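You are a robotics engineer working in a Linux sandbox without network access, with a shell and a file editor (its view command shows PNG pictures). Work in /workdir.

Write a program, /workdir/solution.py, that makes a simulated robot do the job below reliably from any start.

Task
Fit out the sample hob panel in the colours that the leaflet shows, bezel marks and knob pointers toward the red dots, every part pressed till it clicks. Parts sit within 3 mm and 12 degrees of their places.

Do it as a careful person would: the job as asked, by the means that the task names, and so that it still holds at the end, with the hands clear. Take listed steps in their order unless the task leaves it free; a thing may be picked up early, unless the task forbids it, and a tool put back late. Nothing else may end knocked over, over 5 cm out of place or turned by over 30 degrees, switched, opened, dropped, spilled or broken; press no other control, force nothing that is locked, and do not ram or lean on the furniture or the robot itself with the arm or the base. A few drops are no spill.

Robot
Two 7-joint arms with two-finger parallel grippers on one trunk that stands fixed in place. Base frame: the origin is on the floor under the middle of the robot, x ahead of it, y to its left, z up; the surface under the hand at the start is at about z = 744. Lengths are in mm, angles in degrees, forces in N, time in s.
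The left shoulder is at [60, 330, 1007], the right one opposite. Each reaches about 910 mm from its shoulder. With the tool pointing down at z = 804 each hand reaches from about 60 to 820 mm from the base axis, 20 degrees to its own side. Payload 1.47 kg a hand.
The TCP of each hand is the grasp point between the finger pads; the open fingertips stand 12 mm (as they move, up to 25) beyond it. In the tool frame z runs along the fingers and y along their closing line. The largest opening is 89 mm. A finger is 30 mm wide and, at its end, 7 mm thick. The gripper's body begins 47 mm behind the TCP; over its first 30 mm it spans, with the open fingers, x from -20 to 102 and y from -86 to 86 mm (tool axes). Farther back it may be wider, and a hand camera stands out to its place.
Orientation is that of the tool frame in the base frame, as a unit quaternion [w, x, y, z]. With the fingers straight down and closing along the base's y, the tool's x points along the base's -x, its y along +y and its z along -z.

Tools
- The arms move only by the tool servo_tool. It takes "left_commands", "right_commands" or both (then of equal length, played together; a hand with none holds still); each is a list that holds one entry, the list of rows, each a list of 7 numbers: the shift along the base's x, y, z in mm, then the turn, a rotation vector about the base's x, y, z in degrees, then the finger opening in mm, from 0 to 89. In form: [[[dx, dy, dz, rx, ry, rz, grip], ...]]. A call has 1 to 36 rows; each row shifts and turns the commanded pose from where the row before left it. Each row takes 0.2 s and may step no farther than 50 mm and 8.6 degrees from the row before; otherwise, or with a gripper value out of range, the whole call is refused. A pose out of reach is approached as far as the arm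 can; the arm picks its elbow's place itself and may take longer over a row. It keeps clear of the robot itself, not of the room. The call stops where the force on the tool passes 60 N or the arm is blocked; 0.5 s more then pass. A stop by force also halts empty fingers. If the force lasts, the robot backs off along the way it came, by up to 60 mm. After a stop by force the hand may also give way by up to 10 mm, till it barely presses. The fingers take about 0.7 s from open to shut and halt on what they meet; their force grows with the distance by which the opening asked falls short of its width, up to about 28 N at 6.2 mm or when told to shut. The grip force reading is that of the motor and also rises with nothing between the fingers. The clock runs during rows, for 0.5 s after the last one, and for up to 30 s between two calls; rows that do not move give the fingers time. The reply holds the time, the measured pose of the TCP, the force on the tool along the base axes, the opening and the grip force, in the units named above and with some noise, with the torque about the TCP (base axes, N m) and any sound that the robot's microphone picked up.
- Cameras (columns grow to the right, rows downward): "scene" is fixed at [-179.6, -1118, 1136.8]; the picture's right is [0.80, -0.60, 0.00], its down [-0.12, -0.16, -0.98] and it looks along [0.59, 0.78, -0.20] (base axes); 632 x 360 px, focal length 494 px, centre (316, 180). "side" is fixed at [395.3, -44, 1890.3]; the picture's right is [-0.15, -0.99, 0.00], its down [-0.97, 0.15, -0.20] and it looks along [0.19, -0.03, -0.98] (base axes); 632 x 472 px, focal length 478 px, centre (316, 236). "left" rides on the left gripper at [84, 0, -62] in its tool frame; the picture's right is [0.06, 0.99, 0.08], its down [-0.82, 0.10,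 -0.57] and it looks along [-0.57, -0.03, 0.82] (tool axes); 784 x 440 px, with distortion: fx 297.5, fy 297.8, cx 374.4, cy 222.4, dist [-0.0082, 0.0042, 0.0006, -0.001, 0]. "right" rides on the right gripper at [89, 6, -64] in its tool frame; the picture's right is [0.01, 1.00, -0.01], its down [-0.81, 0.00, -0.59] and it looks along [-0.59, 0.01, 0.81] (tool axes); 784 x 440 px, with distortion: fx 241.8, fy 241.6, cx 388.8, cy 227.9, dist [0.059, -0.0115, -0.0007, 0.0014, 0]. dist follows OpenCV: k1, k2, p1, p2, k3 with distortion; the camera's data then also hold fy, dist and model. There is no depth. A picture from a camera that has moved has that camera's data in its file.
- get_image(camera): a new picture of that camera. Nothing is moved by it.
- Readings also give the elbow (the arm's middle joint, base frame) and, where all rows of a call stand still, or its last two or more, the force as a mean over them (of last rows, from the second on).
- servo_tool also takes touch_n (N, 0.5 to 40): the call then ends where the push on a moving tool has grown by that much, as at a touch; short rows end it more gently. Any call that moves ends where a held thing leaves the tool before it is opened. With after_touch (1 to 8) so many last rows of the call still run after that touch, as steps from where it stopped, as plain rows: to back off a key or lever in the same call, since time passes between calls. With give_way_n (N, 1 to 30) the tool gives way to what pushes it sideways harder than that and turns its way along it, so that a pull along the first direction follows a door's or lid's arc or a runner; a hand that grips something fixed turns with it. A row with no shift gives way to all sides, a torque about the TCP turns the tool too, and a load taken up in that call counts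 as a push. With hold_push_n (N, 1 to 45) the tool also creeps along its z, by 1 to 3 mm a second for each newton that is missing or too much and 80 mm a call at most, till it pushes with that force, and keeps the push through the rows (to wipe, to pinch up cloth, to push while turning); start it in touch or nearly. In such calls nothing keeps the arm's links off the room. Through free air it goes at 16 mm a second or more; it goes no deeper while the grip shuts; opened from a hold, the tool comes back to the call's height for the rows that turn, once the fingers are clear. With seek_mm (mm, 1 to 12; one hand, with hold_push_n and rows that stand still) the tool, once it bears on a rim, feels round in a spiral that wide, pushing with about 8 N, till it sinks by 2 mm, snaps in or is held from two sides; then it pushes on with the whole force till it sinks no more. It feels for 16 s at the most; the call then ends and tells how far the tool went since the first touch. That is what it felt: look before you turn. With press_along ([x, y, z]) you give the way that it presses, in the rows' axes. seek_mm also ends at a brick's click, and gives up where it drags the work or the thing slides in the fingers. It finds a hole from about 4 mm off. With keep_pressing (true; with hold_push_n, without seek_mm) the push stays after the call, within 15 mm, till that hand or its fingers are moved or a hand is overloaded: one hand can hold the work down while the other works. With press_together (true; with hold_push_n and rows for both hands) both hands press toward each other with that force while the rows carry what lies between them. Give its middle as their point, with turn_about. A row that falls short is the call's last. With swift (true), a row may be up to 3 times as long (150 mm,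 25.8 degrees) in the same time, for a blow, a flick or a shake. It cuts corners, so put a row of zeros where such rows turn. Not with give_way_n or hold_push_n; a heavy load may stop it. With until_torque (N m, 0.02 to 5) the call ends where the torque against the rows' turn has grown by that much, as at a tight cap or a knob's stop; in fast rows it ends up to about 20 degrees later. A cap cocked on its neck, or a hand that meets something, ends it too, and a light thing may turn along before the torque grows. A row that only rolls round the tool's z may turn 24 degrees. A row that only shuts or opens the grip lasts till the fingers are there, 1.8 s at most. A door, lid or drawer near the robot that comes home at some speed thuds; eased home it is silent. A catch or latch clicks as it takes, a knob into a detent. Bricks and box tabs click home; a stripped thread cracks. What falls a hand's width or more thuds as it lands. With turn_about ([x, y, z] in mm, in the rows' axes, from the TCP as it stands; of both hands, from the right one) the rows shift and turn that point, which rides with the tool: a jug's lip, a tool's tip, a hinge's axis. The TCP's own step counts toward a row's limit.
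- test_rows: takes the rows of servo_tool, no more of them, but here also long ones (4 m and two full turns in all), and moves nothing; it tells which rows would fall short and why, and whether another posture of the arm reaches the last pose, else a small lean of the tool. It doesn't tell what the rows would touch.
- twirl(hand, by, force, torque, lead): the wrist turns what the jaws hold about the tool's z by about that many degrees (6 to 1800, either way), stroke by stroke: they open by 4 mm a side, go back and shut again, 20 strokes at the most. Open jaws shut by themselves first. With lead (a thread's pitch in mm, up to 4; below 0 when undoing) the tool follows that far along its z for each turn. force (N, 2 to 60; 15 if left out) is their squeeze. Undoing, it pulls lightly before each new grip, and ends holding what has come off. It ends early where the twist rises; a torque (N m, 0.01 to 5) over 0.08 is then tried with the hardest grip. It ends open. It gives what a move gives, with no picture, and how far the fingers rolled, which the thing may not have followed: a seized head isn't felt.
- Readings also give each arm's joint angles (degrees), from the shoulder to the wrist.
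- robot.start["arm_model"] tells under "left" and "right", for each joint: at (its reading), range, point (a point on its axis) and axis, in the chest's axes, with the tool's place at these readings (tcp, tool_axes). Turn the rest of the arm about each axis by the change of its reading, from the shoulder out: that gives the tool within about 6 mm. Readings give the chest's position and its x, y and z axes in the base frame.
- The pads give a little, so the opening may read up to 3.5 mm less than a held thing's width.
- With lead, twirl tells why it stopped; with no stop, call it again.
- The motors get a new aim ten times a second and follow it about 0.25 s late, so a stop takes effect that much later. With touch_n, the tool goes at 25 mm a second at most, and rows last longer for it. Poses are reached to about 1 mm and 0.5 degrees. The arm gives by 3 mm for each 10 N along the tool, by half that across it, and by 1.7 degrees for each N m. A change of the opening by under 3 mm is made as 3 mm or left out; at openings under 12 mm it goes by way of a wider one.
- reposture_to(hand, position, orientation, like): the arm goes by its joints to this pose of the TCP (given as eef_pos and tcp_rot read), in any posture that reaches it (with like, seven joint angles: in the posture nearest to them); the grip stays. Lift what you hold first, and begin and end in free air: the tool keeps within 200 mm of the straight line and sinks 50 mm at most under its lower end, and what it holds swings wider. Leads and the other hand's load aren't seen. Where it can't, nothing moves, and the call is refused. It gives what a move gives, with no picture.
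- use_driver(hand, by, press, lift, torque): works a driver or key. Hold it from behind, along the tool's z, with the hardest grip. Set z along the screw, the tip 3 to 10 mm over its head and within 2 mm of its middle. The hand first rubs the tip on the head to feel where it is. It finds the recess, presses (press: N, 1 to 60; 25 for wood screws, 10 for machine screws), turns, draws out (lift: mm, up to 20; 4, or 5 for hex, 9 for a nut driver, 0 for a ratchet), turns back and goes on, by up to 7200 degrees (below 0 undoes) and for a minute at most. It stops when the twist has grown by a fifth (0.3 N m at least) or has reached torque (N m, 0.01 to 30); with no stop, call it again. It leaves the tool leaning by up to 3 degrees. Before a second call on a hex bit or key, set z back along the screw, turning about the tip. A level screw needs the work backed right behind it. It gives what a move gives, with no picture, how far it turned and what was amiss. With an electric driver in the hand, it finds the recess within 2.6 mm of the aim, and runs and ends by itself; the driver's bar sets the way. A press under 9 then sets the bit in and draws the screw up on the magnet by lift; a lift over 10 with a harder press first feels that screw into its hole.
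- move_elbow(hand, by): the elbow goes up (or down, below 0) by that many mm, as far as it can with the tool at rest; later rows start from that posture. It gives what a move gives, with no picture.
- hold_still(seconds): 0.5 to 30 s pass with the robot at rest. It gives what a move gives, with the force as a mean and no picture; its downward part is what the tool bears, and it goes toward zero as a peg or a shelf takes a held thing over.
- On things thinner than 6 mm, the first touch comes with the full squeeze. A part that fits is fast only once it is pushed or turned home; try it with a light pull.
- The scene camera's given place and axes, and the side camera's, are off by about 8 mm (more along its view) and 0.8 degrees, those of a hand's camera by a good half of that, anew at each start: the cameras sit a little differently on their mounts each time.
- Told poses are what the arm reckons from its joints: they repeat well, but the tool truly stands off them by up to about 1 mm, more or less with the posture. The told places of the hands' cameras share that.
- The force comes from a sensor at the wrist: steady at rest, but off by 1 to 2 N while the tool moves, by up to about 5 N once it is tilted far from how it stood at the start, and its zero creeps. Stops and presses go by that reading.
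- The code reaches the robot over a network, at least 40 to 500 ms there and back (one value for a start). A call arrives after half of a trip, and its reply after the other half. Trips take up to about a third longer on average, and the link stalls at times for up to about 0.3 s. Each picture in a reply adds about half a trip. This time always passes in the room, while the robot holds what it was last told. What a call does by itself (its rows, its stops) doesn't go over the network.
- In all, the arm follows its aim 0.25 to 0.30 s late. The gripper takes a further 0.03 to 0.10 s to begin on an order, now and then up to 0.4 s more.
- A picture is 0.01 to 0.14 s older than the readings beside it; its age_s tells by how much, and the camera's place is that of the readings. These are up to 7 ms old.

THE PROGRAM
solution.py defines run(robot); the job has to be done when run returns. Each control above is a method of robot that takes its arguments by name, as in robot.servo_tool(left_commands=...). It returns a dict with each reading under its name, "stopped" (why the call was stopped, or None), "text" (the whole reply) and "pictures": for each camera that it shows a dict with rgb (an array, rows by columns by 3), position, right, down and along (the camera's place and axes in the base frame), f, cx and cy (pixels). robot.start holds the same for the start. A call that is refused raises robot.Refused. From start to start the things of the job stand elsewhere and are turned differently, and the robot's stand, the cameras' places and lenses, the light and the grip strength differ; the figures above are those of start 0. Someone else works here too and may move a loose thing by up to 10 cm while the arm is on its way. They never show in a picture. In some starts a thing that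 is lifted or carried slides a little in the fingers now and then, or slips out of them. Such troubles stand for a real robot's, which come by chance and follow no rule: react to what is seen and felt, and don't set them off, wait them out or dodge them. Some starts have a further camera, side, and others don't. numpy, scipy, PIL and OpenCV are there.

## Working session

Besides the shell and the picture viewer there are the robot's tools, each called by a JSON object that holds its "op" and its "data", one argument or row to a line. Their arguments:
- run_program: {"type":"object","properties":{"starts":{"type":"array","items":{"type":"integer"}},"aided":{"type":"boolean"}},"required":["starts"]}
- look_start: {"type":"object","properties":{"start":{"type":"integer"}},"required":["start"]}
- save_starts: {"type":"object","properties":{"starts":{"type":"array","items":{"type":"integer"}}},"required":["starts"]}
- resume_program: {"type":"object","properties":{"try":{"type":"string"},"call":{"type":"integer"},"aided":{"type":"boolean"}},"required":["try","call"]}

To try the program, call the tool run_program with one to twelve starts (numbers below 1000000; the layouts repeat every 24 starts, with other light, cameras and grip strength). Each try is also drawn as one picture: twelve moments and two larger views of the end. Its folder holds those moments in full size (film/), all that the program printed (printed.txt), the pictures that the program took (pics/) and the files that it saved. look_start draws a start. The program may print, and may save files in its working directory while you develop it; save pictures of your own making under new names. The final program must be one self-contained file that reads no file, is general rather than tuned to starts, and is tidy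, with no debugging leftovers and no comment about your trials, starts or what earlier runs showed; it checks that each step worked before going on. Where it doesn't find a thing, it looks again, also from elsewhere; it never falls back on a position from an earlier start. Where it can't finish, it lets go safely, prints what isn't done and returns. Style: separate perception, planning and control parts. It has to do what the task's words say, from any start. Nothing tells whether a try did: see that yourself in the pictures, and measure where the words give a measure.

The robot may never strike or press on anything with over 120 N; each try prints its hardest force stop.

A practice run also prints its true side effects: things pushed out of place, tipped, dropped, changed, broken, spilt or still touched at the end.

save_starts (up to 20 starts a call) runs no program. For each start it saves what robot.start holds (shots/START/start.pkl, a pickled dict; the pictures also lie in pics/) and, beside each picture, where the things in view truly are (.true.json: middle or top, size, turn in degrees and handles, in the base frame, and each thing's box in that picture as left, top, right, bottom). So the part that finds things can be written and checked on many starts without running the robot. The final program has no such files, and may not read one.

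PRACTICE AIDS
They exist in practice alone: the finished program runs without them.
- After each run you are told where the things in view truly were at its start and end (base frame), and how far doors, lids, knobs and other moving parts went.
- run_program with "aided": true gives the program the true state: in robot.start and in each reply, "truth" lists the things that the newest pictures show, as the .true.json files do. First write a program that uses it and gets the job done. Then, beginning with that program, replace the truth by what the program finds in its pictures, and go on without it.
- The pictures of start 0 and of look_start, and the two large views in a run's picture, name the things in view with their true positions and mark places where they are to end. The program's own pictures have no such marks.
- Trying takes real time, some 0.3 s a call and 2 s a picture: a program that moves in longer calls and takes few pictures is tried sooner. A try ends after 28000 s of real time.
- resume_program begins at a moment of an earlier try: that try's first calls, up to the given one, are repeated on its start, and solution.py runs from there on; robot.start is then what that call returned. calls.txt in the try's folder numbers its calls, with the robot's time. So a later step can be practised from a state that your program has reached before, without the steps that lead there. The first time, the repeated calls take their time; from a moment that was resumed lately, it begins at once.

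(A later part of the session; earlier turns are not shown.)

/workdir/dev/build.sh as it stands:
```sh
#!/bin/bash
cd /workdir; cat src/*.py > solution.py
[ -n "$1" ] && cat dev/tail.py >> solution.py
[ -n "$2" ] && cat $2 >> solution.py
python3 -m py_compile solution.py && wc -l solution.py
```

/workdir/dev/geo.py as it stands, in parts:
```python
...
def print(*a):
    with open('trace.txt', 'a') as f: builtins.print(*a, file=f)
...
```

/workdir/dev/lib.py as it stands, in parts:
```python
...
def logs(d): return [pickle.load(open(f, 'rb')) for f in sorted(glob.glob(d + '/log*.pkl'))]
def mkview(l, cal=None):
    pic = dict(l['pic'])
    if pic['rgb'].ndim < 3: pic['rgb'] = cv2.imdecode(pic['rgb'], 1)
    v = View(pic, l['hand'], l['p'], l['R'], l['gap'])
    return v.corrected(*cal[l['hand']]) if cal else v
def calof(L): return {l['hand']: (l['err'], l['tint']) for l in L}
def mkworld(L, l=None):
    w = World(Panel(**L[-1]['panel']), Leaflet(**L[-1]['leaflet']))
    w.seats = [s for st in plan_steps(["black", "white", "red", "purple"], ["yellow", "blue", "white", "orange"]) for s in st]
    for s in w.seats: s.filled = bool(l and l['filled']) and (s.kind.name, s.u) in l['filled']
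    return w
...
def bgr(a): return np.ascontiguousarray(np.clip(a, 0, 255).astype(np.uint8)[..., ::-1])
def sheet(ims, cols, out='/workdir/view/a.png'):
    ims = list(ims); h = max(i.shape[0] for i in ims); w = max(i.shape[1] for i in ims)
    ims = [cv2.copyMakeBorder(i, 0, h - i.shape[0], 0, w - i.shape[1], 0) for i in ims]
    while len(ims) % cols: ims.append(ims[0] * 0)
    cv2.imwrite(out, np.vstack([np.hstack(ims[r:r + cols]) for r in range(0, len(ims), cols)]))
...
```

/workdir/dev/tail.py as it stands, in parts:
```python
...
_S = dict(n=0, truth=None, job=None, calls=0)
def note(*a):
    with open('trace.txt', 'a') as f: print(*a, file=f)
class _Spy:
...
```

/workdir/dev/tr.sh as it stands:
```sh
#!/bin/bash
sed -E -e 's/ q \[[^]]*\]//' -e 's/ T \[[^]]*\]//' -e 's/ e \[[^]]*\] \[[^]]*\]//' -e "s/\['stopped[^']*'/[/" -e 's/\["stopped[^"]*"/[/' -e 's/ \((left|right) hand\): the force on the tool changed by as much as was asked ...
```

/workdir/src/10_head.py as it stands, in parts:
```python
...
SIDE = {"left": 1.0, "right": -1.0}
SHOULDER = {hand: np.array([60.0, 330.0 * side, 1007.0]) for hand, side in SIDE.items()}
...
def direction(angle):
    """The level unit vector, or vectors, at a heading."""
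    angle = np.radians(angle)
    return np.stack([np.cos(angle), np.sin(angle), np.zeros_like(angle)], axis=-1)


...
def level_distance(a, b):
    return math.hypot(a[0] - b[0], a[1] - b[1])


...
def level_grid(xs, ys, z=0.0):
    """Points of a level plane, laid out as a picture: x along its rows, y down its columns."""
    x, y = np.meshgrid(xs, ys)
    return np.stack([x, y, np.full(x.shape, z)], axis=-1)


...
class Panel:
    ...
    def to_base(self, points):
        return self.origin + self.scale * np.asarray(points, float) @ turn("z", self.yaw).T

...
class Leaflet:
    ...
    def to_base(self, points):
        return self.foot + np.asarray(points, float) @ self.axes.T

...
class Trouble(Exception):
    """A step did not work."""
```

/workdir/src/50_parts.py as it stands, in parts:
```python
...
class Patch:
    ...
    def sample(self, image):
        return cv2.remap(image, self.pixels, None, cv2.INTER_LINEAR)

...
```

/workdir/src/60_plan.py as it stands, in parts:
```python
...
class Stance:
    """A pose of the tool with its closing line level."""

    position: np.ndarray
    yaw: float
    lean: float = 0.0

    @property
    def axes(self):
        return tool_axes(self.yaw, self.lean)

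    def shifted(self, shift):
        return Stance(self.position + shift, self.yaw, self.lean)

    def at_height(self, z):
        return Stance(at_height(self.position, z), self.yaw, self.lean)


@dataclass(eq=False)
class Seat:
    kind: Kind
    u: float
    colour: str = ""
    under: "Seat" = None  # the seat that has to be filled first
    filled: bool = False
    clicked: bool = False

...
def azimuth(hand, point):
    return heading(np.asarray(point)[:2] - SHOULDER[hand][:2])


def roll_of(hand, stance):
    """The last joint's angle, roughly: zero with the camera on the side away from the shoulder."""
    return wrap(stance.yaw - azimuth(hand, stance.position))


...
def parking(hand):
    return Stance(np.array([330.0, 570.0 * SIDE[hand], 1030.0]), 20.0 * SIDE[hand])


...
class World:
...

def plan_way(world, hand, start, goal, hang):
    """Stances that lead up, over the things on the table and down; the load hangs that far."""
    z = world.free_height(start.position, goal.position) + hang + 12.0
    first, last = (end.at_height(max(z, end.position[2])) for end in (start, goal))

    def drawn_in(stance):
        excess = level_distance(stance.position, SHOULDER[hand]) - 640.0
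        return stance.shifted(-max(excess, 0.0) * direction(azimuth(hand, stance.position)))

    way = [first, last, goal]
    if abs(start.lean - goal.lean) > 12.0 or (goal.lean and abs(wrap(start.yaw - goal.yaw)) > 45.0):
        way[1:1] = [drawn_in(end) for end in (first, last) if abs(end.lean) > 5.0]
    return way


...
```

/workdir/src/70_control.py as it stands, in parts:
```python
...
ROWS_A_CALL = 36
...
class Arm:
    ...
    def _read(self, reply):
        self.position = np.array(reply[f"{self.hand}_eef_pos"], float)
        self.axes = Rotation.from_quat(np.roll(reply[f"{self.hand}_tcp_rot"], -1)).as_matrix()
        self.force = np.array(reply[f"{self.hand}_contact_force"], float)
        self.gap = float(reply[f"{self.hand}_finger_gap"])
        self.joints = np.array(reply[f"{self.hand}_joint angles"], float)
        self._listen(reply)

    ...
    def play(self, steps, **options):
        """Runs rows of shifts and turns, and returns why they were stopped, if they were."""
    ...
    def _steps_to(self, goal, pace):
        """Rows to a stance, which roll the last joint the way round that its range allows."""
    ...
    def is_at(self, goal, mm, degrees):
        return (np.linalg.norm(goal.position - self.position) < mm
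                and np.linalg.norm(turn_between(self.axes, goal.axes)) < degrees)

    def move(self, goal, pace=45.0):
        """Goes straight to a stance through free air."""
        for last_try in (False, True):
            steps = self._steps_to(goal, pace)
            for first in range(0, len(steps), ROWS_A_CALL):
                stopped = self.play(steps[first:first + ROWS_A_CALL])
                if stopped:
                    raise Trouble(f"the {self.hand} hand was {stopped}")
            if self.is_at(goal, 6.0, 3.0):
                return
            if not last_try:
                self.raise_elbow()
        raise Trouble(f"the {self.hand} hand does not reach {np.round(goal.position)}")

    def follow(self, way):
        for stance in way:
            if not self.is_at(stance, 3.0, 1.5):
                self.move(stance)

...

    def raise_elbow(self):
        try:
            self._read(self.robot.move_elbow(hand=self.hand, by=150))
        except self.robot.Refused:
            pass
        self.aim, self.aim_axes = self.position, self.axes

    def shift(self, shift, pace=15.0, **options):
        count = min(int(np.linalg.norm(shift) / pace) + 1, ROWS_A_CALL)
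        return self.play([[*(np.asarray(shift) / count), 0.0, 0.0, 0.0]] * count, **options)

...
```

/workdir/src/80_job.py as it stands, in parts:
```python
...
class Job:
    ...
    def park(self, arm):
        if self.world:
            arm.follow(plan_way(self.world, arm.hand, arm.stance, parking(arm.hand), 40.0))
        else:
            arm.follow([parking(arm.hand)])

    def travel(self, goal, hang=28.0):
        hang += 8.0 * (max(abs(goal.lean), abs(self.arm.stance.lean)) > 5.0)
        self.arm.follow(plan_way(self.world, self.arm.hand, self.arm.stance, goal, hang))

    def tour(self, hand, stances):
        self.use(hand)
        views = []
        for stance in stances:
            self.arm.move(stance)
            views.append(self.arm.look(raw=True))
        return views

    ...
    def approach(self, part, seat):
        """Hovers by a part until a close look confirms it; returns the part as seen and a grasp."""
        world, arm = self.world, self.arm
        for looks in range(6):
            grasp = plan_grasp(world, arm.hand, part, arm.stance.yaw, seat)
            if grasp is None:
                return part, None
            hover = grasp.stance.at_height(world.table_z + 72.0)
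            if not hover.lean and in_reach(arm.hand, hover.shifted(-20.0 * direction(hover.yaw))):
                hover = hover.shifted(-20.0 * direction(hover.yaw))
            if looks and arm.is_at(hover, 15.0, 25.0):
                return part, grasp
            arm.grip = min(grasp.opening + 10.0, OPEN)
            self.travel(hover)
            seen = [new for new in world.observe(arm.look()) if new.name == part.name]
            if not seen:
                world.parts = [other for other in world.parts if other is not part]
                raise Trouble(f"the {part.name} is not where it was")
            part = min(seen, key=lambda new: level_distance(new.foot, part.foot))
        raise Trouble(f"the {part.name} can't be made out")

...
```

```bash
cd /workdir && cut -c1-260 runs/008_start2/trace.txt
```

```text
#1 r  t 5.8 p [ 328.6 -571.5 1030.9] F [-0.1 -0.3 -0.1] g 88.8 q [ -1 -28 -33 128 -15  76  -8] 
#2 l  t 9.8 p [ 560.9  469.  1020.4] F [-0.1 -0.1 -0.1] g 88.8 q [  31   25  -67   91   35   89 -129] 
#3 look 1 tour
#4 l  t 11.5 p [ 560.   259.  1020.7] F [-0.1 -0.3 -0.1] g 88.8 q [  69   14  -75  103   30   76 -103] 
#5 look 2 tour
#6 l  t 13.9 p [ 560.4   50.6 1020.1] F [ 0.1 -0.3 -0.1] g 88.8 q [ 75  26 -64  92  39  76 -86] 
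#7 look 3 tour
#8 l  t 19.0 p [ 331.4  569.2 1030.1] F [ 0.1 -0.1 -0.1] g 88.8 q [  90   31 -141  128   19   78  -39] 
#9 r  t 22.6 p [ 558.5 -470.3 1020.5] F [-0.4  0.   0.2] g 88.8 q [  20   18  -50   92   26   85 -124] 
#10 look 4 tour
#11 r  t 24.3 p [ 558.  -260.  1021.1] F [-0.9  0.1  0. ] g 88.8 q [ 38   5 -39 104  19  73 -96] 
#12 look 5 tour
#13 r  t 26.0 p [ 558.3  -50.1 1021. ] F [0.2 0.2 0.2] g 88.8 q [ 54  15 -34  94  24  69 -77] 
#14 look 6 tour
#15 r  t 28.9 p [552.8  50.5 975.2] F [-0.3  0.4 -0.1] g 88.8 q [ 54  21 -27  96  37  57 -76] 
#16 look 7 tour
#17 r  t 32.2 p [575.9  68.4 869.7] F [-0.3  0.5  0. ] g 88.8 q [  53   43  -22   74   16   66 -129] 
#18 look 8 tour
#19 r  t 34.9 p [575.8  68.5 914.2] F [-0.4  0.2  0.3] g 88.8 q [ 60  44 -35  69  25  74 -52] 
#20 look 9 tour
#21 r  t 37.4 p [553.1  50.5 863.7] F [-0.5  0.2  0.3] g 88.8 q [ 90  36 -52 115  42  18  -5] 
#22 look 10 tour
#23 r  t 39.4 p [576.3  69.6 853.3] F [-0.3  0.  -0.1] g 88.8 q [ 68  54 -50  73  40  71  30] 
#24 look 11 tour
#25 r  t 41.9 p [576.2  69.5 883. ] F [-0.2  0.2 -0.2] g 88.8 q [ 72  57 -61  70  49  79  98] 
#26 look 12 tour
#27 r  t 45.9 p [ 327.8 -571.  1029. ] F [-0.7  0.   0. ] g 88.8 q [ 106   26 -153  129   12   75  -33] 
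#28 l  t 49.7 p [552.3  82.8 974.8] F [-0.1 -0.5  0.2] g 88.8 q [ 132  -17 -107  115    5   45  -58] 
#29 look 13 tour
#30 l  t 52.3 p [578.9  69.5 870.3] F [ 0.2 -0.2  0.2] g 88.8 q [ 162  -42 -122   96  -39   65  -96] 
#31 look 14 tour
#32 l  t 55.8 p [578.   70.  914.1] F [-0.2 -0.2 -0.2] g 88.8 q [ 163  -36 -124   93  -32   68  -20] 
#33 look 15 tour
#34 l  t 59.2 p [550.8  83.6 863. ] F [ 0.  -0.1  0.2] g 88.8 q [ 165  -16 -139  128  -63   21   73] 
#35 look 16 tour
#36 l  t 61.2 p [578.4  70.2 853.3] F [-0.1 -0.3 -0.3] g 88.8 q [ 164  -41 -126   97  -37   62   73] 
#37 look 17 tour
#38 l  t 63.7 p [578.2  71.2 882.9] F [ 0.3  0.  -0.2] g 88.8 q [ 164  -37 -126   96  -33   64  140] 
#39 look 18 tour
cal Panel(origin=array([572. , 183.2, 754.5]), yaw=np.float64(-87.90227954952908), scale=np.float64(0.9928803202071402)) {'left': array([ 2.3,  6.3,  7.3, -0.1,  0.1, -0.5]), 'right': array([-5.7, -6.8,  5.1,  0.2,  0.5, -0.3])} {'left': 54, 'right': 46} 0.209
leaflet Leaflet(foot=array([828.9, 105. , 732.6]), yaw=-87.41057326537667, width=450.4599538526047)
#40 l  t 73.6 p [ 330.7  571.  1029.3] F [-0.1 -0.3 -0.1] g 88.8 q [ 47 -63 -55 124 -48 100  24] 
#41 r  t 80.8 p [755.2 -23.  942.5] F [-0.2  0.3  0.5] g 88.8 q [ 175  -53 -123   77  -92   59  -96] 
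#42 r  t 82.0 p [807.2 -19.9 904.6] F [ 0.1  1.2 -0.3] g 88.8 q [ 175  -84  -89   62 -127   76 -109]  right hand out of reach, approached as far as the arm can: row 3 (row 3: joint 1 at its end (1 is at the shoulder); short by 25.0 mm and 0.0 degrees)
#43 r move_elbow t 82.9 p [807.9 -20.9 905.3] F [0.  0.3 0. ] g 88.8 q [ 175  -84  -90   62 -127   76 -109] hand=right by=150  right hand out of reach, approached as far as the arm can: row 1
#44 r  t 84.4 p [808.5 -20.8 904.7] F [0.  0.6 0. ] g 88.8 q [ 175  -84  -90   61 -127   76 -109]  right hand out of reach, approached as far as the arm can: row 1 (row 1: joint 1 at its end (1 is at the shoulder); short by 25.0 mm and 0.0 degrees)
real 63 cpu 7
```

```bash
cd /workdir && python3 -c "
import pickle,numpy as np
s=pickle.load(open('shots/0/start.pkl','rb'))
for h in ('left','right'):
  m=s['arm_model'][h]; print({k:(np.round(v,2).tolist()) for k,v in m.items() if k in('range','at')})
"
cat > dev/x1.py <<'E'
def run(robot):
    r=_Spy(robot); j=_S['job']=Job(r)
    for hand in SIDE:
        a=j.arms[hand]; s=SIDE[hand]
        def rep(st):
            like=[-s*azimuth(hand,st.position),30,0,90,0,60,s*roll_of(hand,st)]
            q=np.roll(Rotation.from_matrix(st.axes).as_quat(),1)
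            try:
                a._read(r.reposture_to(hand=hand,position=st.position.tolist(),orientation=q.tolist(),like=like))
                a.aim,a.aim_axes=a.position,a.axes
            except r.Refused as e: note('refused',e)
        rep(Stance(np.array([470.,600*s,960]),30*s))
        a.play([np.zeros(6)]*10)
        a.move(Stance(np.array([560.,100*s,900]),0))
        a.play([np.zeros(6)]*10)
        a.move(Stance(np.array([560.,100*s,900]),-120*s))
        a.move(Stance(np.array([560.,100*s,900]),90*s))
        a.move(Stance(np.array([360.,330*s,850]),90*s))
        a.move(Stance(np.array([360.,330*s,850]),-90*s))
        a.move(Stance(np.array([560.,100*s,900]),0))
        a.raise_elbow()
        a.move(Stance(np.array([560.,100*s,920]),0))
        rep(Stance(np.array([560.,100*s,920]),0))
        rep(Stance(np.array([560.,100*s,920]),-150*s))
        rep(Stance(np.array([470.,600*s,960]),30*s))
E
dev/build.sh dev dev/x1.py
```

```text
{'at': [71.67, -27.32, -41.41, 121.34, -17.96, 80.34, -143.28], 'range': [[-175.0, 175.0], [-116.0, 118.0], [-175.0, 175.0], [-3.0, 181.0], [-175.0, 175.0], [-95.0, 178.0], [-175.0, 175.0]]}
{'at': [66.59, -12.94, -37.2, 121.66, -8.34, 68.97, -146.88], 'range': [[-175.0, 175.0], [-116.0, 118.0], [-175.0, 175.0], [-3.0, 181.0], [-175.0, 175.0], [-95.0, 178.0], [-175.0, 175.0]]}
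1508 solution.py
```

{"op": "run_program", "data": {
  "starts": [2],
  "aided": true
}}

```text
start 2: the program ran to its end; ended at 85 s after 28 calls; force stops 0; side effects: none; picture: runs/009_start2/film.png
truly, at the start (base frame, mm): knob bezel middle [415.0, 333.0, 737.0], turned 83.0 degrees; knob bezel middle [738.0, 168.0, 737.0], turned -110.0 degrees; knob bezel middle [716.0, -87.0, 737.0], turned 139.0 degrees; knob bezel middle [447.0, -6.0, 737.0], turned 77.0 degrees; hob knob middle [661.0, -248.0, 746.0], turned 172.0 degrees; hob knob middle [584.0, -310.0, 746.0], turned 48.0 degrees; hob knob middle [696.0, -441.0, 746.0], turned -11.0 degrees; hob knob middle [664.0, -139.0, 746.0], turned -47.0 degrees; centre cap middle [497.0, 146.0, 739.0], turned 84.0 degrees; centre cap middle [675.0, 98.0, 739.0], turned -68.0 degrees; centre cap middle [779.0, -260.0, 739.0], turned 97.0 degrees; centre cap middle [744.0, 312.0, 739.0], turned 33.0 degrees; timer lens middle [587.0, 303.0, 740.0], turned -37.0 degrees; spark key middle [364.0, -184.0, 741.0], turned 23.0 degrees
truly, at the end (base frame, mm): knob bezel middle [415.0, 333.0, 737.0], turned 83.0 degrees; knob bezel middle [738.0, 168.0, 737.0], turned -110.0 degrees; knob bezel middle [716.0, -87.0, 737.0], turned 139.0 degrees; knob bezel middle [447.0, -6.0, 737.0], turned 77.0 degrees; hob knob middle [661.0, -248.0, 746.0], turned 172.0 degrees; hob knob middle [584.0, -310.0, 746.0], turned 48.0 degrees; hob knob middle [696.0, -441.0, 746.0], turned -11.0 degrees; hob knob middle [664.0, -139.0, 746.0], turned -47.0 degrees; centre cap middle [497.0, 146.0, 739.0], turned 84.0 degrees; centre cap middle [675.0, 98.0, 739.0], turned -68.0 degrees; centre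 cap middle [779.0, -260.0, 739.0], turned 97.0 degrees; centre cap middle [744.0, 312.0, 739.0], turned 33.0 degrees; timer lens middle [587.0, 303.0, 740.0], turned -37.0 degrees; spark key middle [364.0, -184.0, 741.0], turned 23.0 degrees
```

```bash
cd /workdir && sed -E 's/hand=.*like=[^]]*\]//' runs/009_start2/trace.txt | cut -c1-200
```

```text
#1 l reposture_to t 3.5 p [470.1 600.  960.1] F [ 0.2 -0.4  0. ] g 88.8 q [-10   5 -24 113   2  63  -5]  
#2 l  t 6.1 p [470.2 600.  960. ] F [ 0.  -0.3  0. ] g 88.8 q [-10   5 -24 113   2  63  -5] 
#3 l  t 9.4 p [560.2  99.2 900.1] F [-0.1 -0.2  0. ] g 88.8 q [ 20  19   5 104  -2  57  26] 
#4 l  t 12.0 p [560.2  99.7 899.9] F [ 0.1 -0.1  0. ] g 88.8 q [ 20  19   5 104  -2  57  26] 
#5 l  t 15.6 p [560.3 100.  899.8] F [ 0.2 -0.2 -0.4] g 88.8 q [  6  20  21 104  -8  58 -90] 
#6 l  t 21.4 p [560.6  99.6 900.1] F [ 0.   0.1 -0.3] g 88.8 q [ 30  19  -6 104   2  57 113] 
#7 l  t 23.5 p [359.6 329.9 850.4] F [0.3 0.  0.2] g 88.8 q [ 15 -24 -16 160  -9  43  97] 
#8 l  t 28.5 p [359.6 330.  850.1] F [-0.1 -0.1  0. ] g 88.8 q [ 48 -34 -52 158 -35  50 -64] 
#9 l  t 31.7 p [560.3  99.9 900.1] F [ 0.2 -0.5  0. ] g 88.8 q [ 64  26 -45 103  20  60  11] 
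#10 l move_elbow t 32.7 p [560.   99.8 900.5] F [ 0.  -0.2  0.1] g 88.8 q [ 57  23 -37 104  16  59  14] hand=left by=150  left hand out of reach, approached as far as the arm can: row 1
#11 l  t 33.7 p [559.7 100.2 918.8] F [ 0.1 -0.5  0.1] g 88.8 q [ 57  21 -37 102  14  61  15] 
#12 l reposture_to t 35.0 p [560.4  99.7 920.2] F [ 0.2 -0.2 -0.1] g 88.8 q [ 32  18  -8 102   3  60  23]  
#13 l reposture_to t 38.6 p [559.9  99.4 919.8] F [ 0.2 -0.2 -0.1] g 88.8 q [  14   18   12  102   -4   60 -122]  
#14 l reposture_to t 41.8 p [469.9 600.2 960.6] F [ 0.2 -0.4  0.1] g 88.8 q [-10   5 -24 113   2  63  -5]  
#15 r reposture_to t 45.4 p [ 469.7 -600.2  960.3] F [-0.4  0.4  0.4] g 88.8 q [ -8   5 -27 113   3  63  -5]  
#16 r  t 48.0 p [ 469.9 -599.7  960.4] F [-0.3  0.4  0.3] g 88.8 q [ -7   5 -27 113   2  63  -5] 
#17 r  t 51.0 p [560.  -99.9 900.1] F [-0.5  0.2 -0.1] g 88.8 q [ 22  19   3 104  -1  57  26] 
#18 r  t 53.5 p [559.9 -99.7 899.8] F [-0.2  0.2  0. ] g 88.8 q [ 22  19   3 104  -1  56  26] 
#19 r  t 57.1 p [559.7 -99.4 899.9] F [0.  0.7 0.1] g 88.8 q [  8  20  19 104  -7  58 -91] 
#20 r  t 62.9 p [560.3 -99.7 900.1] F [-0.1  0.2 -0.1] g 88.8 q [ 32  19  -8 104   3  58 113] 
#21 r  t 65.7 p [ 360.3 -329.8  850.4] F [0.  0.5 0.1] g 88.8 q [ 16 -23 -17 160 -10  43  98] 
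#22 r  t 71.5 p [ 359.7 -330.3  850.4] F [-0.3  0.2 -0.1] g 88.8 q [ 48 -34 -51 158 -35  50 -64] 
#23 r  t 74.7 p [560.4 -99.6 899.9] F [0.1 1.2 0.5] g 88.8 q [ 64  26 -46 103  21  60  11] 
#24 r move_elbow t 75.8 p [ 560.  -100.   899.6] F [-0.1  0.6  0.2] g 88.8 q [ 58  23 -38 104  16  58  14] hand=right by=150  right hand out of reach, approached as far as the arm can: row 1
#25 r  t 76.5 p [559.8 -99.8 920.1] F [-0.3  1.   0.3] g 88.8 q [ 58  22 -38 102  16  62  14] 
#26 r reposture_to t 77.9 p [ 559.9 -100.3  920. ] F [-0.5  0.3  0. ] g 88.8 q [ 31  18  -7 102   2  60  23]  
#27 r reposture_to t 81.5 p [ 560.2 -100.3  919.8] F [0.1 0.6 0.3] g 88.8 q [  13   18   13  102   -5   60 -122]  
#28 r reposture_to t 84.8 p [ 469.6 -600.5  959.7] F [0.2 0.7 0.3] g 88.8 q [-11   5 -24 113   2  63  -5]  
```

```bash
cd /workdir && python3 - <<'E'
import re
p='src/70_control.py'; s=open(p).read()
a=s.index('    def move(self, goal, pace=45.0):'); b=s.index('    def follow(self, way):')
s=s[:a]+'''    def move(self, goal, pace=45.0):
        """Goes straight to a stance through free air."""
        steps = self._steps_to(goal, pace)
        for first in range(0, len(steps), ROWS_A_CALL):
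            stopped = self.play(steps[first:first + ROWS_A_CALL])
            if stopped:
                raise Trouble(f"the {self.hand} hand was {stopped}")
        if not self.is_at(goal, 6.0, 3.0):
            raise Trouble(f"the {self.hand} hand does not reach {np.round(goal.position)}")

'''+s[b:]
a=s.index('    def raise_elbow(self):'); b=s.index('    def shift(self')
s=s[:a]+'''    @property
    def wound_up(self):
        """Whether the elbow has crept far to one side, as it does over many moves."""
        return abs(self.joints[2]) > 45.0

    def reposture(self, goal):
        """Goes by the joints to a stance in free air, with the elbow up."""
        side = SIDE[self.hand]
        like = [-side * azimuth(self.hand, goal.position), 30.0, 0.0, 90.0, 0.0, 60.0,
                float(side * roll_of(self.hand, goal))]
        orientation = np.roll(Rotation.from_matrix(goal.axes).as_quat(), 1)
        try:
            self._read(self.robot.reposture_to(hand=self.hand, position=goal.position.tolist(),
                                               orientation=orientation.tolist(), like=like))
            self.aim, self.aim_axes = self.position, self.axes
        except self.robot.Refused:
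            self.move(goal)

'''+s[b:]
open(p,'w').write(s)
p='src/60_plan.py'; s=open(p).read()
s=s.replace('np.array([330.0, 570.0 * SIDE[hand], 1030.0]), 20.0 * SIDE[hand]','np.array([480.0, 610.0 * SIDE[hand], 940.0]), 0.0')
open(p,'w').write(s)
p='src/80_job.py'; s=open(p).read()
s=s.replace('''            arm.follow(plan_way(self.world, arm.hand, arm.stance, parking(arm.hand), 40.0))
        else:
            arm.follow([parking(arm.hand)])
''','''            arm.follow(plan_way(self.world, arm.hand, arm.stance, parking(arm.hand), 40.0))
        elif not arm.wound_up:
            arm.follow([parking(arm.hand)])
        if arm.wound_up:
            arm.reposture(parking(arm.hand))

    def unwind(self):
        arm = self.arm
        if arm.wound_up:
            high = drawn_in(arm.hand, arm.stance).at_height(self.world.table_z + 170.0)
            self.travel(high)
            arm.reposture(high)
''')
s=s.replace('''        views = []
        for stance in stances:
            self.arm.move(stance)
''','''        views = []
        self.arm.reposture(stances[0])
        for stance in stances:
            self.arm.follow([stance])
''')
s=s.replace('''        world, arm = self.world, self.arm
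        for looks in range(6):''','''        world, arm = self.world, self.arm
        self.unwind()
        for looks in range(6):''')
open(p,'w').write(s)
p='src/60_plan.py'; s=open(p).read()
a=s.index('    def drawn_in(stance):'); b=s.index('    way = [first, last, goal]')
s=s[:a-1]+s[b:]
s=s.replace('drawn_in(end)','drawn_in(hand, end)')
s=s.replace('def plan_way(','''def drawn_in(hand, stance):
    """The stance moved toward the shoulder until it can rise and lean freely."""
    excess = level_distance(stance.position, SHOULDER[hand]) - 640.0
    return stance.shifted(-max(excess, 0.0) * direction(azimuth(hand, stance.position)))


def plan_way(''')
open(p,'w').write(s)
E
dev/build.sh dev
```

```text
1502 solution.py
```

{"op": "run_program", "data": {
  "starts": [2],
  "aided": true
}}

```text
start 2: the program crashed; ended at 650 s after 441 calls; force stops 0; side effects: none; picture: runs/010_start2/film.png
truly, at the start (base frame, mm): knob bezel middle [415.0, 333.0, 737.0], turned 83.0 degrees; knob bezel middle [738.0, 168.0, 737.0], turned -110.0 degrees; knob bezel middle [716.0, -87.0, 737.0], turned 139.0 degrees; knob bezel middle [447.0, -6.0, 737.0], turned 77.0 degrees; hob knob middle [661.0, -248.0, 746.0], turned 172.0 degrees; hob knob middle [584.0, -310.0, 746.0], turned 48.0 degrees; hob knob middle [696.0, -441.0, 746.0], turned -11.0 degrees; hob knob middle [664.0, -139.0, 746.0], turned -47.0 degrees; centre cap middle [497.0, 146.0, 739.0], turned 84.0 degrees; centre cap middle [675.0, 98.0, 739.0], turned -68.0 degrees; centre cap middle [779.0, -260.0, 739.0], turned 97.0 degrees; centre cap middle [744.0, 312.0, 739.0], turned 33.0 degrees; timer lens middle [587.0, 303.0, 740.0], turned -37.0 degrees; spark key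 middle [364.0, -184.0, 741.0], turned 23.0 degrees
truly, at the end (base frame, mm): knob bezel middle [572.0, 183.0, 759.0], turned -88.0 degrees; knob bezel middle [575.0, 114.0, 759.0], turned -88.0 degrees; knob bezel middle [580.0, -25.0, 759.0], turned -87.0 degrees; knob bezel middle [577.0, 45.0, 759.0], turned -88.0 degrees; hob knob middle [572.0, 183.0, 777.0], turned -89.0 degrees; hob knob middle [575.0, 114.0, 777.0], turned -94.0 degrees; hob knob middle [577.0, 45.0, 777.0], turned -88.0 degrees; hob knob middle [580.0, -25.0, 777.0], turned -91.0 degrees; centre cap middle [572.0, 183.0, 789.0], turned 71.0 degrees; centre cap middle [575.0, 114.0, 789.0], turned -70.0 degrees; centre cap middle [577.0, 45.0, 789.0], turned 114.0 degrees; centre cap middle [580.0, -25.0, 789.0], turned -30.0 degrees; timer lens middle [582.0, -94.0, 764.0], turned -87.0 degrees; spark key middle [584.0, -146.0, 764.0], turned 80.0 degrees; leaflet middle [928.0, 108.0, 876.0], turned -88.0 degrees
the white knob is not where it was
the left hand does not reach [582. -94. 824.]
panel Panel(origin=array([572.1, 183.3, 754.1]), yaw=np.float64(-87.88960559251413), scale=np.float64(0.991843118356755))
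Traceback (most recent call last):
  File "solution.py", line 1449, in work
    self.fit(seat, part)
    ~~~~~~~~^^^^^^^^^^^^
  File "solution.py", line 1432, in fit
    self.press(seat)
    ~~~~~~~~~~^^^^^^
  File "solution.py", line 1412, in press
    arm.move(top.shifted(30.0 * UP))
    ~~~~~~~~^^^^^^^^^^^^^^^^^^^^^^^^
  File "solution.py", line 1158, in move
    raise Trouble(f"the {self.hand} hand does not reach {np.round(goal.position)}")
<run_path>.Trouble: the left hand does not reach [582. -94. 824.]

During handling of the above exception, another exception occurred:

Traceback (most recent call last):
  File "solution.py", line 1501, in run
    try: j.work()
         ~~~~~~^^
  File "solution.py", line 1455, in work
    self.arm.move(self.arm.stance.at_height(900.0))
    ~~~~~~~~~~~~~^^^^^^^^^^^^^^^^^^^^^^^^^^^^^^^^^^
  File "solution.py", line 1158, in move
    raise Trouble(f"the {self.hand} hand does not reach {np.round(goal.position)}")
<run_path>.Trouble: the left hand does not reach [578. -92. 900.]
```

```bash
cd /workdir && cat > dev/sh.sh <<'E'
#!/bin/bash
# compact trace: sh.sh run [from [to]]
sed -E -e 's/ q \[[^]]*\]//' -e 's/Part\(kind=Kind\(name=.*pointed=(True|False)\), /(/' -e 's/np.float64//g' -e 's/  +/ /g' -e 's/(left|right) hand out of reach, approached as far as the arm can/OOR/' -e 's/\[ /[/g' runs/$1*/trace.txt | awk -v a=${2:-0} -v b=${3:-99999} '/^#/{n=substr($1,2)+0} n>=a && n<=b' | cut -c1-${W:-230}
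E
chmod +x dev/sh.sh; dev/sh.sh 010 40 110; echo ...; dev/sh.sh 010 425
```

```text
#40 l t 57.6 p [577.9 71.8 883. ] F [0.5 -0.3 -0.2] g 88.8 
#41 look 18 tour
cal Panel(origin=array([572.1, 183.3, 754.1]), yaw=(-87.88960559251413), scale=(0.991843118356755)) {'left': array([2.2, 5.3, 7.6, -0.3, 0.1, -0.5]), 'right': array([-6.1, -6.7, 5.3, 0.3, 0.6, -0.3])} {'left': 54, 'right': 46} 0.2
leaflet Leaflet(foot=array([828.7, 105. , 732.3]), yaw=-87.52956566727096, width=450.41862043075866)
#42 l t 67.3 p [480.9 611.9 939. ] F [0.5 -0.4 -0.3] g 88.8 
#43 r t 72.7 p [756.2 -24.3 945. ] F [-0.1 0.7 0.6] g 88.8 
#44 r t 74.5 p [829.8 -21.3 893.9] F [-0.5 0.5 0.1] g 88.8 
read right Stance(position=array([830. , -19.6, 892.2]), yaw=170, lean=-45) 175.0
#45 look 19 read_leaflet knob bezel [182.1, -84.6, 39.8] rel 59 yaw 139.0 tilt 0
#46 r t 76.4 p [756.4 -23.6 944.9] F [0. 0.4 -0.2] g 88.8 
=== bezel at place 3 (foot=array([447.3, -5.7, 732.3]), colour='', angle=167.0, score=0.7414751648902893, hue=None)
#47 r t 77.6 p [645.1 -74.1 945.6] F [-0.2 -0.3 -0.6] g 76.0 
#48 r t 80.2 p [465.7 -15. 823.8] F [0.3 0.3 0.4] g 76.0 
#49 r t 80.9 p [465.6 -14.9 805.7] F [0.1 0.6 0.4] g 76.0 
#50 look 20 approach knob bezel [20.6, 0.9, 68.7] rel 10 yaw 77.0 tilt 0
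#51 r t 82.5 p [446.3 -8.3 807. ] F [0.3 0.5 0.1] g 66.0 
#52 r t 83.7 p [445.9 -5.7 767.3] F [0.2 0.7 -0.1] g 66.0 
#53 r t 85.0 p [446.2 -5.7 756.1] F [0. 0.3 0.5] g 66.0 touch_n=5.0 
#54 r t 86.6 p [446. -5.9 755.9] F [0. 0.3 0.6] g 53.2 
#55 r t 87.5 p [446.3 -7.3 798.8] F [-0.3 0.4 0. ] g 53.2 
#56 look 21 insert knob bezel [-0.9, -0.4, 18.8] rel 10 yaw 77.0 tilt 0
#57 r t 88.4 p [446.5 -8.7 811.2] F [-0.1 0.6 0.4] g 53.2 
#58 r t 93.0 p [578.2 43.5 812.2] F [0. 0.2 0.2] g 53.2 
#59 look 22 insert knob bezel [-1.3, -0.4, 19.2] rel 10 yaw -88.0 tilt 0
#60 r t 94.0 p [578. 44.1 790.3] F [0. 0.1 0.7] g 53.2 
#61 r t 96.5 p [578. 44.2 779.1] F [0. 0.4 1.1] g 53.2 touch_n=2.0 TOUCH
proud [0.5 -0.3 1.4]
#62 r t 97.5 p [577.9 44.2 779. ] F [-0.1 0.5 0.6] g 61.2 
#63 r t 99.1 p [577. 42.9 815.7] F [0.3 0.6 -0.4] g 61.2 
#64 look 23 press knob bezel [-0.3, -1.3, 55.7] rel 10 yaw -88.0 tilt 0
#65 r t 101.0 p [578.5 44.8 795.3] F [0.3 0.3 0. ] g 35.2 
#66 r t 102.9 p [578.3 45.2 789.3] F [-0.1 0.5 0.5] g 35.2 touch_n=2.5 TOUCH
top [1.1 0.7 1.9]
#67 r t 104.5 p [577.8 45.2 789.1] F [0.7 0.5 9.1] g 35.6 
#68 r t 105.9 p [578.1 44.8 787.9] F [1.5 1.4 15.4] g 36.4 heard: snap
#69 r t 107.9 p [578.2 44.9 788. ] F [-0.4 0.1 3.1] g 35.2 
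top after [1. 0.4 0.6]
#70 r t 108.8 p [578. 43.5 807.3] F [0.1 0.7 0.6] g 35.2 
=== bezel at place 4 (foot=array([715.2, -86.5, 732.3]), colour='', angle=232.0, score=0.7196401357650757, hue=None)
#71 r t 110.2 p [577.9 42.2 814.9] F [0.2 0.6 0.4] g 75.2 
#72 r t 112.3 p [695.2 -83.6 814.8] F [0.4 0.3 0.2] g 75.2 
#73 r t 113.2 p [695.6 -83.3 804.7] F [0.3 0.9 0.2] g 75.2 
#74 look 24 approach knob bezel [20.7, 0.6, 67.7] rel -123 yaw 139.0 tilt 0
#75 r t 115.7 p [717. -88.6 804.8] F [0.3 0.2 0.2] g 65.2 
#76 r t 116.8 p [717.3 -87. 766.9] F [-0.3 0.9 0.6] g 65.2 
#77 r t 118.2 p [717.6 -86.8 756.6] F [-0.3 0.4 0.4] g 65.2 touch_n=5.0 
#78 r t 119.7 p [717.6 -86.6 755.8] F [-0.3 0.3 0.6] g 53.2 
#79 r t 121.3 p [718.1 -88.2 796.2] F [-0.2 0.2 0.3] g 53.2 
#80 look 25 insert knob bezel [-1.2, -0.2, 19.2] rel -129 yaw 139.0 tilt 0
#81 r t 123.0 p [718.6 -88.5 810.2] F [0.4 0.5 -0.3] g 53.2 
#82 r t 127.0 p [578.9 -24.9 810.3] F [0.1 0.7 0.1] g 53.2 
#83 look 26 insert knob bezel [-1.5, 0.1, 18.3] rel -128 yaw -87.0 tilt 0
#84 r t 128.1 p [579.2 -23.7 790.4] F [0.2 0.6 -0.2] g 53.2 
#85 r t 129.8 p [580. -23.6 785.5] F [0. 0.4 0.2] g 53.2 touch_n=2.0 TOUCH
proud [0.7 0.7 7.9]
#86 r t 135.9 p [578.9 -24.3 778.7] F [0.2 0.2 1.9] g 53.2 hold_push_n=4.5 seek_mm=3.0 SANK the right tool went since the first touch: [-1.1, -0.6, -6.7]
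proud [-0.4 0. 1.1]
#87 r t 136.8 p [578.8 -24.4 778.5] F [0.2 0.4 0.4] g 61.2 
#88 r t 137.6 p [579.3 -25.5 817.3] F [0. 0.3 -0.2] g 61.2 
#89 look 27 press knob bezel [0.0, 0.8, 57.3] rel -128 yaw -87.0 tilt 0
#90 r t 138.7 p [580.3 -23.2 793. ] F [0.4 0.8 0.2] g 35.2 
#91 r t 140.4 p [580.3 -23.4 789.1] F [0.4 0.4 0.9] g 35.2 touch_n=2.5 TOUCH
top [0.5 1.4 1.7]
#92 r t 141.8 p [579.9 -23.6 788.8] F [0.5 1. 9.3] g 35.6 
#93 r t 143.1 p [580.2 -23.6 787.7] F [0. 0.1 16.1] g 36.0 heard: snap
#94 r t 144.9 p [580.2 -23.6 787.8] F [0.9 0.6 3.1] g 35.2 
top after [0.4 1.2 0.4]
#95 r t 145.7 p [578.9 -24.1 806.3] F [0.2 -0.4 -0.4] g 35.2 
=== bezel at place 1 (foot=array([416. , 329.9, 732.3]), colour='', angle=169.0, score=0.6596732139587402, hue=None)
#96 r t 146.5 p [578.6 -23.9 825.9] F [0.1 0.3 0.1] g 35.2 
#97 r t 150.5 p [480. -609.9 939.6] F [0.6 0.6 0.1] g 35.2 
#98 l t 152.9 p [405.7 313.5 802.7] F [0.1 -0.8 0.1] g 76.0 
#99 look 28 approach knob bezel [21.5, -2.2, 65.7] rel 114 yaw 83.0 tilt 0
#100 l t 153.9 p [416.1 335.7 801.6] F [-0.1 -0.7 -0.1] g 66.0 
#101 l t 155.1 p [415.2 333.3 766.9] F [-0.2 -0.2 0.1] g 66.0 
#102 l t 156.5 p [415.1 333. 756. ] F [0.2 -0.1 0.3] g 66.0 touch_n=5.0 
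#103 l t 158.2 p [415.1 333. 756.1] F [0.1 -0.2 0.2] g 53.6 
#104 l t 159.0 p [415.6 335.3 797.5] F [-0.1 -0.4 0.2] g 53.6 
#105 look 29 insert knob bezel [-0.1, 0.3, 19.5] rel 108 yaw 83.0 tilt 0
#106 l t 159.9 p [415.7 337.1 809.7] F [0. -0.2 0. ] g 53.6 
#107 l t 164.9 p [572.9 185. 809.5] F [-0.2 -0.4 -0.1] g 53.6 
#108 look 30 insert knob bezel [1.3, 0.4, 18.5] rel 108 yaw -89.0 tilt 0
#109 l t 166.0 p [571.7 184.6 791. ] F [-0.1 -0.2 0.1] g 53.6 
#110 l t 168.2 p [572.1 184.1 782.5] F [1. -0.2 0.6] g 53.6 touch_n=2.0 TOUCH
proud [-0.2 0.1 4.6]
...
#425 l t 616.1 p [586.7 303.9 803.4] F [-0.9 -0.2 -0.4] g 46.0 
#426 l t 617.1 p [586.9 303. 775.7] F [-0.8 -0.1 0.1] g 46.0 
#427 l t 618.7 p [586.6 303. 762.9] F [-0.6 -0.2 0. ] g 46.0 touch_n=5.0 
#428 l t 619.9 p [586.6 303. 763.2] F [-0.7 -0.1 0.2] g 33.6 
#429 l t 620.6 p [586.5 304.3 804.3] F [-1. 0. -0.4] g 33.6 
#430 look 80 insert timer lens [-0.2, 0.5, 22.3] rel 89 yaw -38.0 tilt 0
#431 l t 621.7 p [587.3 305.8 837.6] F [-0.8 -0.1 -0.3] g 33.6 
#432 l t 624.1 p [583.4 -93.1 836.6] F [-0.6 -0.1 0.3] g 33.6 
#433 look 81 insert timer lens [0.8, 2.5, 23.6] rel 90 yaw -88.0 tilt 0
#434 l t 625.5 p [581.5 -94.4 794.6] F [-0.9 0.2 -0.3] g 33.6 
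#435 l t 627.4 p [582.4 -94. 788.5] F [0.5 0. -0.4] g 33.6 touch_n=2.0 TOUCH
proud [0.1 0.4 3. ]
#436 l t 644.8 p [582.4 -94.6 786.4] F [9.4 -6.8 -0.6] g 34.4 hold_push_n=4.5 seek_mm=3.0 the left tool went since the first touch: [-0.1, -0.5, -1.7]
proud [0.1 -0.2 0.9]
#437 l t 646.2 p [582.4 -94.4 786.5] F [-0.9 0.1 -0.3] g 42.8 
#438 l t 647.3 p [577.7 -91.6 819.6] F [-0.6 0.4 -0.6] g 42.8 
TROUBLE the left hand does not reach [582. -94. 824.]
#439 look 82 work timer lens [3.4, -5.0, 55.5] rel 87 yaw -87.0 tilt 0
#440 l t 648.5 p [578.1 -91.8 820.1] F [-0.6 0. -0.2] g 52.8 
#441 l t 649.5 p [573.2 -88.8 895.2] F [-0.3 -0.5 -0.7] g 52.8 
real 512 cpu 16
```

View /workdir/runs/010_start2/film.png

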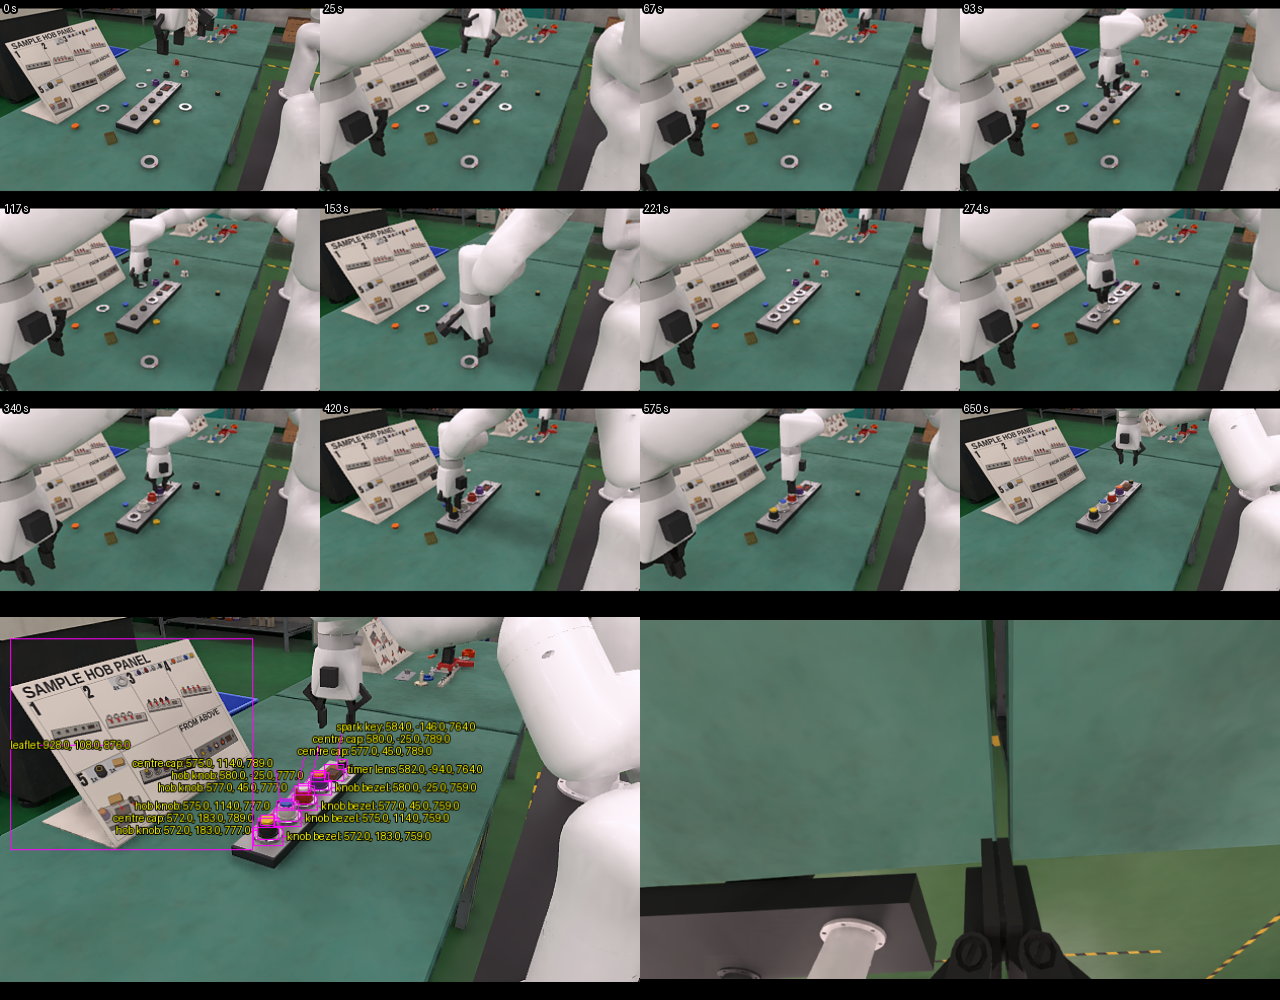

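```bash
cd /workdir && dev/sh.sh 010 110 425 | grep -E '===|TROUBLE|proud|top|seek|heard|look.*(press|work)' | sed -E 's/^#([0-9]+) . t ([0-9.]+) p \[[^]]*\]/#\1 \2/; s/the (left|right) tool went since the first touch//; s/hold_push_n=4.5//; s/\(foot.*score=(....).*/\1/' | tr '\n' ';' | sed 's/===/\n/g'
```

```text
proud [-0.2 0.1 4.6];#111 176.9 F [-0.4 -0.2 1.4] g 53.6  seek_mm=3.0 SANK : [0.1, 0.0, 0.0];proud [0.2 0.1 1.2];#114 look 31 press knob bezel [-0.1, 0.0, 58.2] rel 109 yaw -88.0 tilt 0;top [0.3 0.2 1.7];#118 184.3 F [-0.3 0.1 17.2] g 36.4 heard: snap;top after [0. 0.3 0.9];
 bezel at place 2 0.80;proud [0.6 0.4 1.2];#138 look 35 press knob bezel [-1.1, -0.2, 57.0] rel 30 yaw -88.0 tilt 0;top [0.7 0.5 1.8];#142 214.2 F [1.1 -2.4 14.8] g 36.0 heard: snap;top after [-1. -0.4 0.7];
 black knob at place 1 0.88;
 white knob at place 2 0.77;TROUBLE the white knob is not where it was;#162 look 39 work hob knob [-32.5, 81.5, 57.8] rel 40 yaw 46.0 tilt 0;#166 look 40 work hob knob [-32.3, 81.0, 154.4] rel 40 yaw 46.0 tilt 0;
 white knob at place 2 0.86;proud [-0.2 0.3 11.2];#180 265.5 F [-0.1 0. 1. ] g 32.8  seek_mm=3.0 SANK : [0.1, -0.2, -9.4];proud [-0. -0. 1.9];#183 look 44 press hob knob [-0.3, -0.2, 65.6] rel 32 yaw -86.0 tilt 0;top [0.8 0.7 2.8];#189 277.5 F [-0.5 0.2 2.7] g 15.6 the held thing left the tool heard: snap;top after [1.5 3. 0.3];
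 red knob at place 3 0.81;proud [0.2 0.1 10.7];#206 303.7 F [-0.6 -0.1 1.9] g 32.8  seek_mm=3.0 SANK : [0.3, 0.4, 0.1];proud [0.5 0.1 1.6];#209 look 48 press hob knob [-0.1, -0.4, 65.1] rel 10 yaw -88.0 tilt 0;top [-0.3 -0.1 1.5];#215 315.1 F [0.6 -0.8 33. ] g 16.4 heard: snap;top after [-0.1 -0.5 0.2];
 purple knob at place 4 0.80;proud [0.1 -0.4 11. ];#232 339.7 F [-0.9 0.9 1.3] g 33.2  seek_mm=3.0 SANK : [-0.4, 0.1, -9.5];proud [-0.3 -0.1 1.9];#235 look 52 press hob knob [0.8, -0.4, 64.6] rel 38 yaw -90.0 tilt 0;top [0.7 0.5 2.9];#241 351.4 F [3.8 5. 30.2] g 21.2 heard: snap;top after [1.9 3.1 0.9];
 black knob at place 1 0.91;proud [0.3 0.4 12.4];#259 383.1 F [-0.5 -0.3 0.7] g 33.2  seek_mm=3.0 SANK : [0.3, 0.4, -9.4];proud [1.4 1. 2. ];#262 look 56 press hob knob [-0.5, 1.9, 65.7] rel -1 yaw -89.0 tilt 0;top [-0.1 -1. 1.4];#268 394.7 F [0.9 -2.2 31. ] g 16.4 heard: snap;top after [-1.4 -1.4 0.1];
 yellow cap at place 1 0.78;proud [-0.1 0.5 4.3];#285 418.5 F [-0.2 0.1 0.9] g 26.0  seek_mm=3.0 SANK : [-0.8, -0.1, 0.2];proud [-0.7 0.5 1.5];#288 look 60 press centre cap [-0.4, -0.4, 58.1] rel 173 yaw 70.0 tilt 0;top [0.6 0.2 1.8];#295 430.7 F [1.9 -0.5 38.2] g 0.0 heard: snap;top after [0.2 0.4 0.7];
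 blue cap at place 2 0.93;proud [0.3 0.8 4.7];#312 457.9 F [-1.1 -0.2 1.6] g 26.0  seek_mm=3.0 SANK : [0.4, 0.1, -3.2];proud [0.7 0.8 1.6];#315 look 64 press centre cap [-1.2, 0.2, 57.4] rel 33 yaw -70.0 tilt 0;top [0.1 -0.2 1.8];#322 469.4 F [-1.8 0.8 40.7] g 0.0 heard: snap;top after [-0.6 0.1 0.6];
 orange cap at place 4 0.86;proud [-0.2 0. 5.3];#340 499.4 F [0. -0.1 1. ] g 26.4  seek_mm=3.0 SANK : [-0.2, 0.7, -3.5];proud [0.2 0.4 1.4];#343 look 68 press centre cap [-0.6, 0.5, 57.6] rel 73 yaw -30.0 tilt 0;top [0.7 0. 1.9];#350 513.3 F [0.8 -0.4 40.7] g 0.0 heard: snap;top after [0. 0.6 0.7];
 white cap at place 3 0.90;
 white cap at place 3 0.92;proud [0.2 0.1 1.5];#388 look 74 press centre cap [-0.9, 0.5, 57.8] rel -173 yaw 114.0 tilt 0;top [0.3 -0. 1.9];#395 571.7 F [-0.5 0.5 39.8] g 0.0 heard: snap;top after [-0.1 -0.1 0.4];
 spark key 0.96;proud [0.1 -0.1 9.8];#411 599.0 F [-0.2 0.7 1.1] g 21.6  seek_mm=3.0 SANK : [-0.7, -0.4, 0.2];proud [-0.6 -0.4 1.7];#414 look 78 press spark key [0.1, 0.2, 61.2] rel 93 yaw 80.0 tilt 0;top [0.5 0.3 2.1];#418 606.4 F [1. 0.8 15.8] g 0.0 heard: snap;top after [0.3 0.4 0.7];
 timer lens 0.90;
```

```bash
cd /workdir && python3 - <<'E'
exec(open('dev/lib.py').read())
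L=logs('runs/010_start2'); v=mkview(L[18],calof(L)); w=mkworld(L)
g=level_grid(np.arange(20,240,.3),np.arange(140,0,-.3))
sheet([bgr(v.rgb),bgr(v.sample(v.rgb,w.leaflet.to_base(g)))],2)
E
```

```text
(no output)
```

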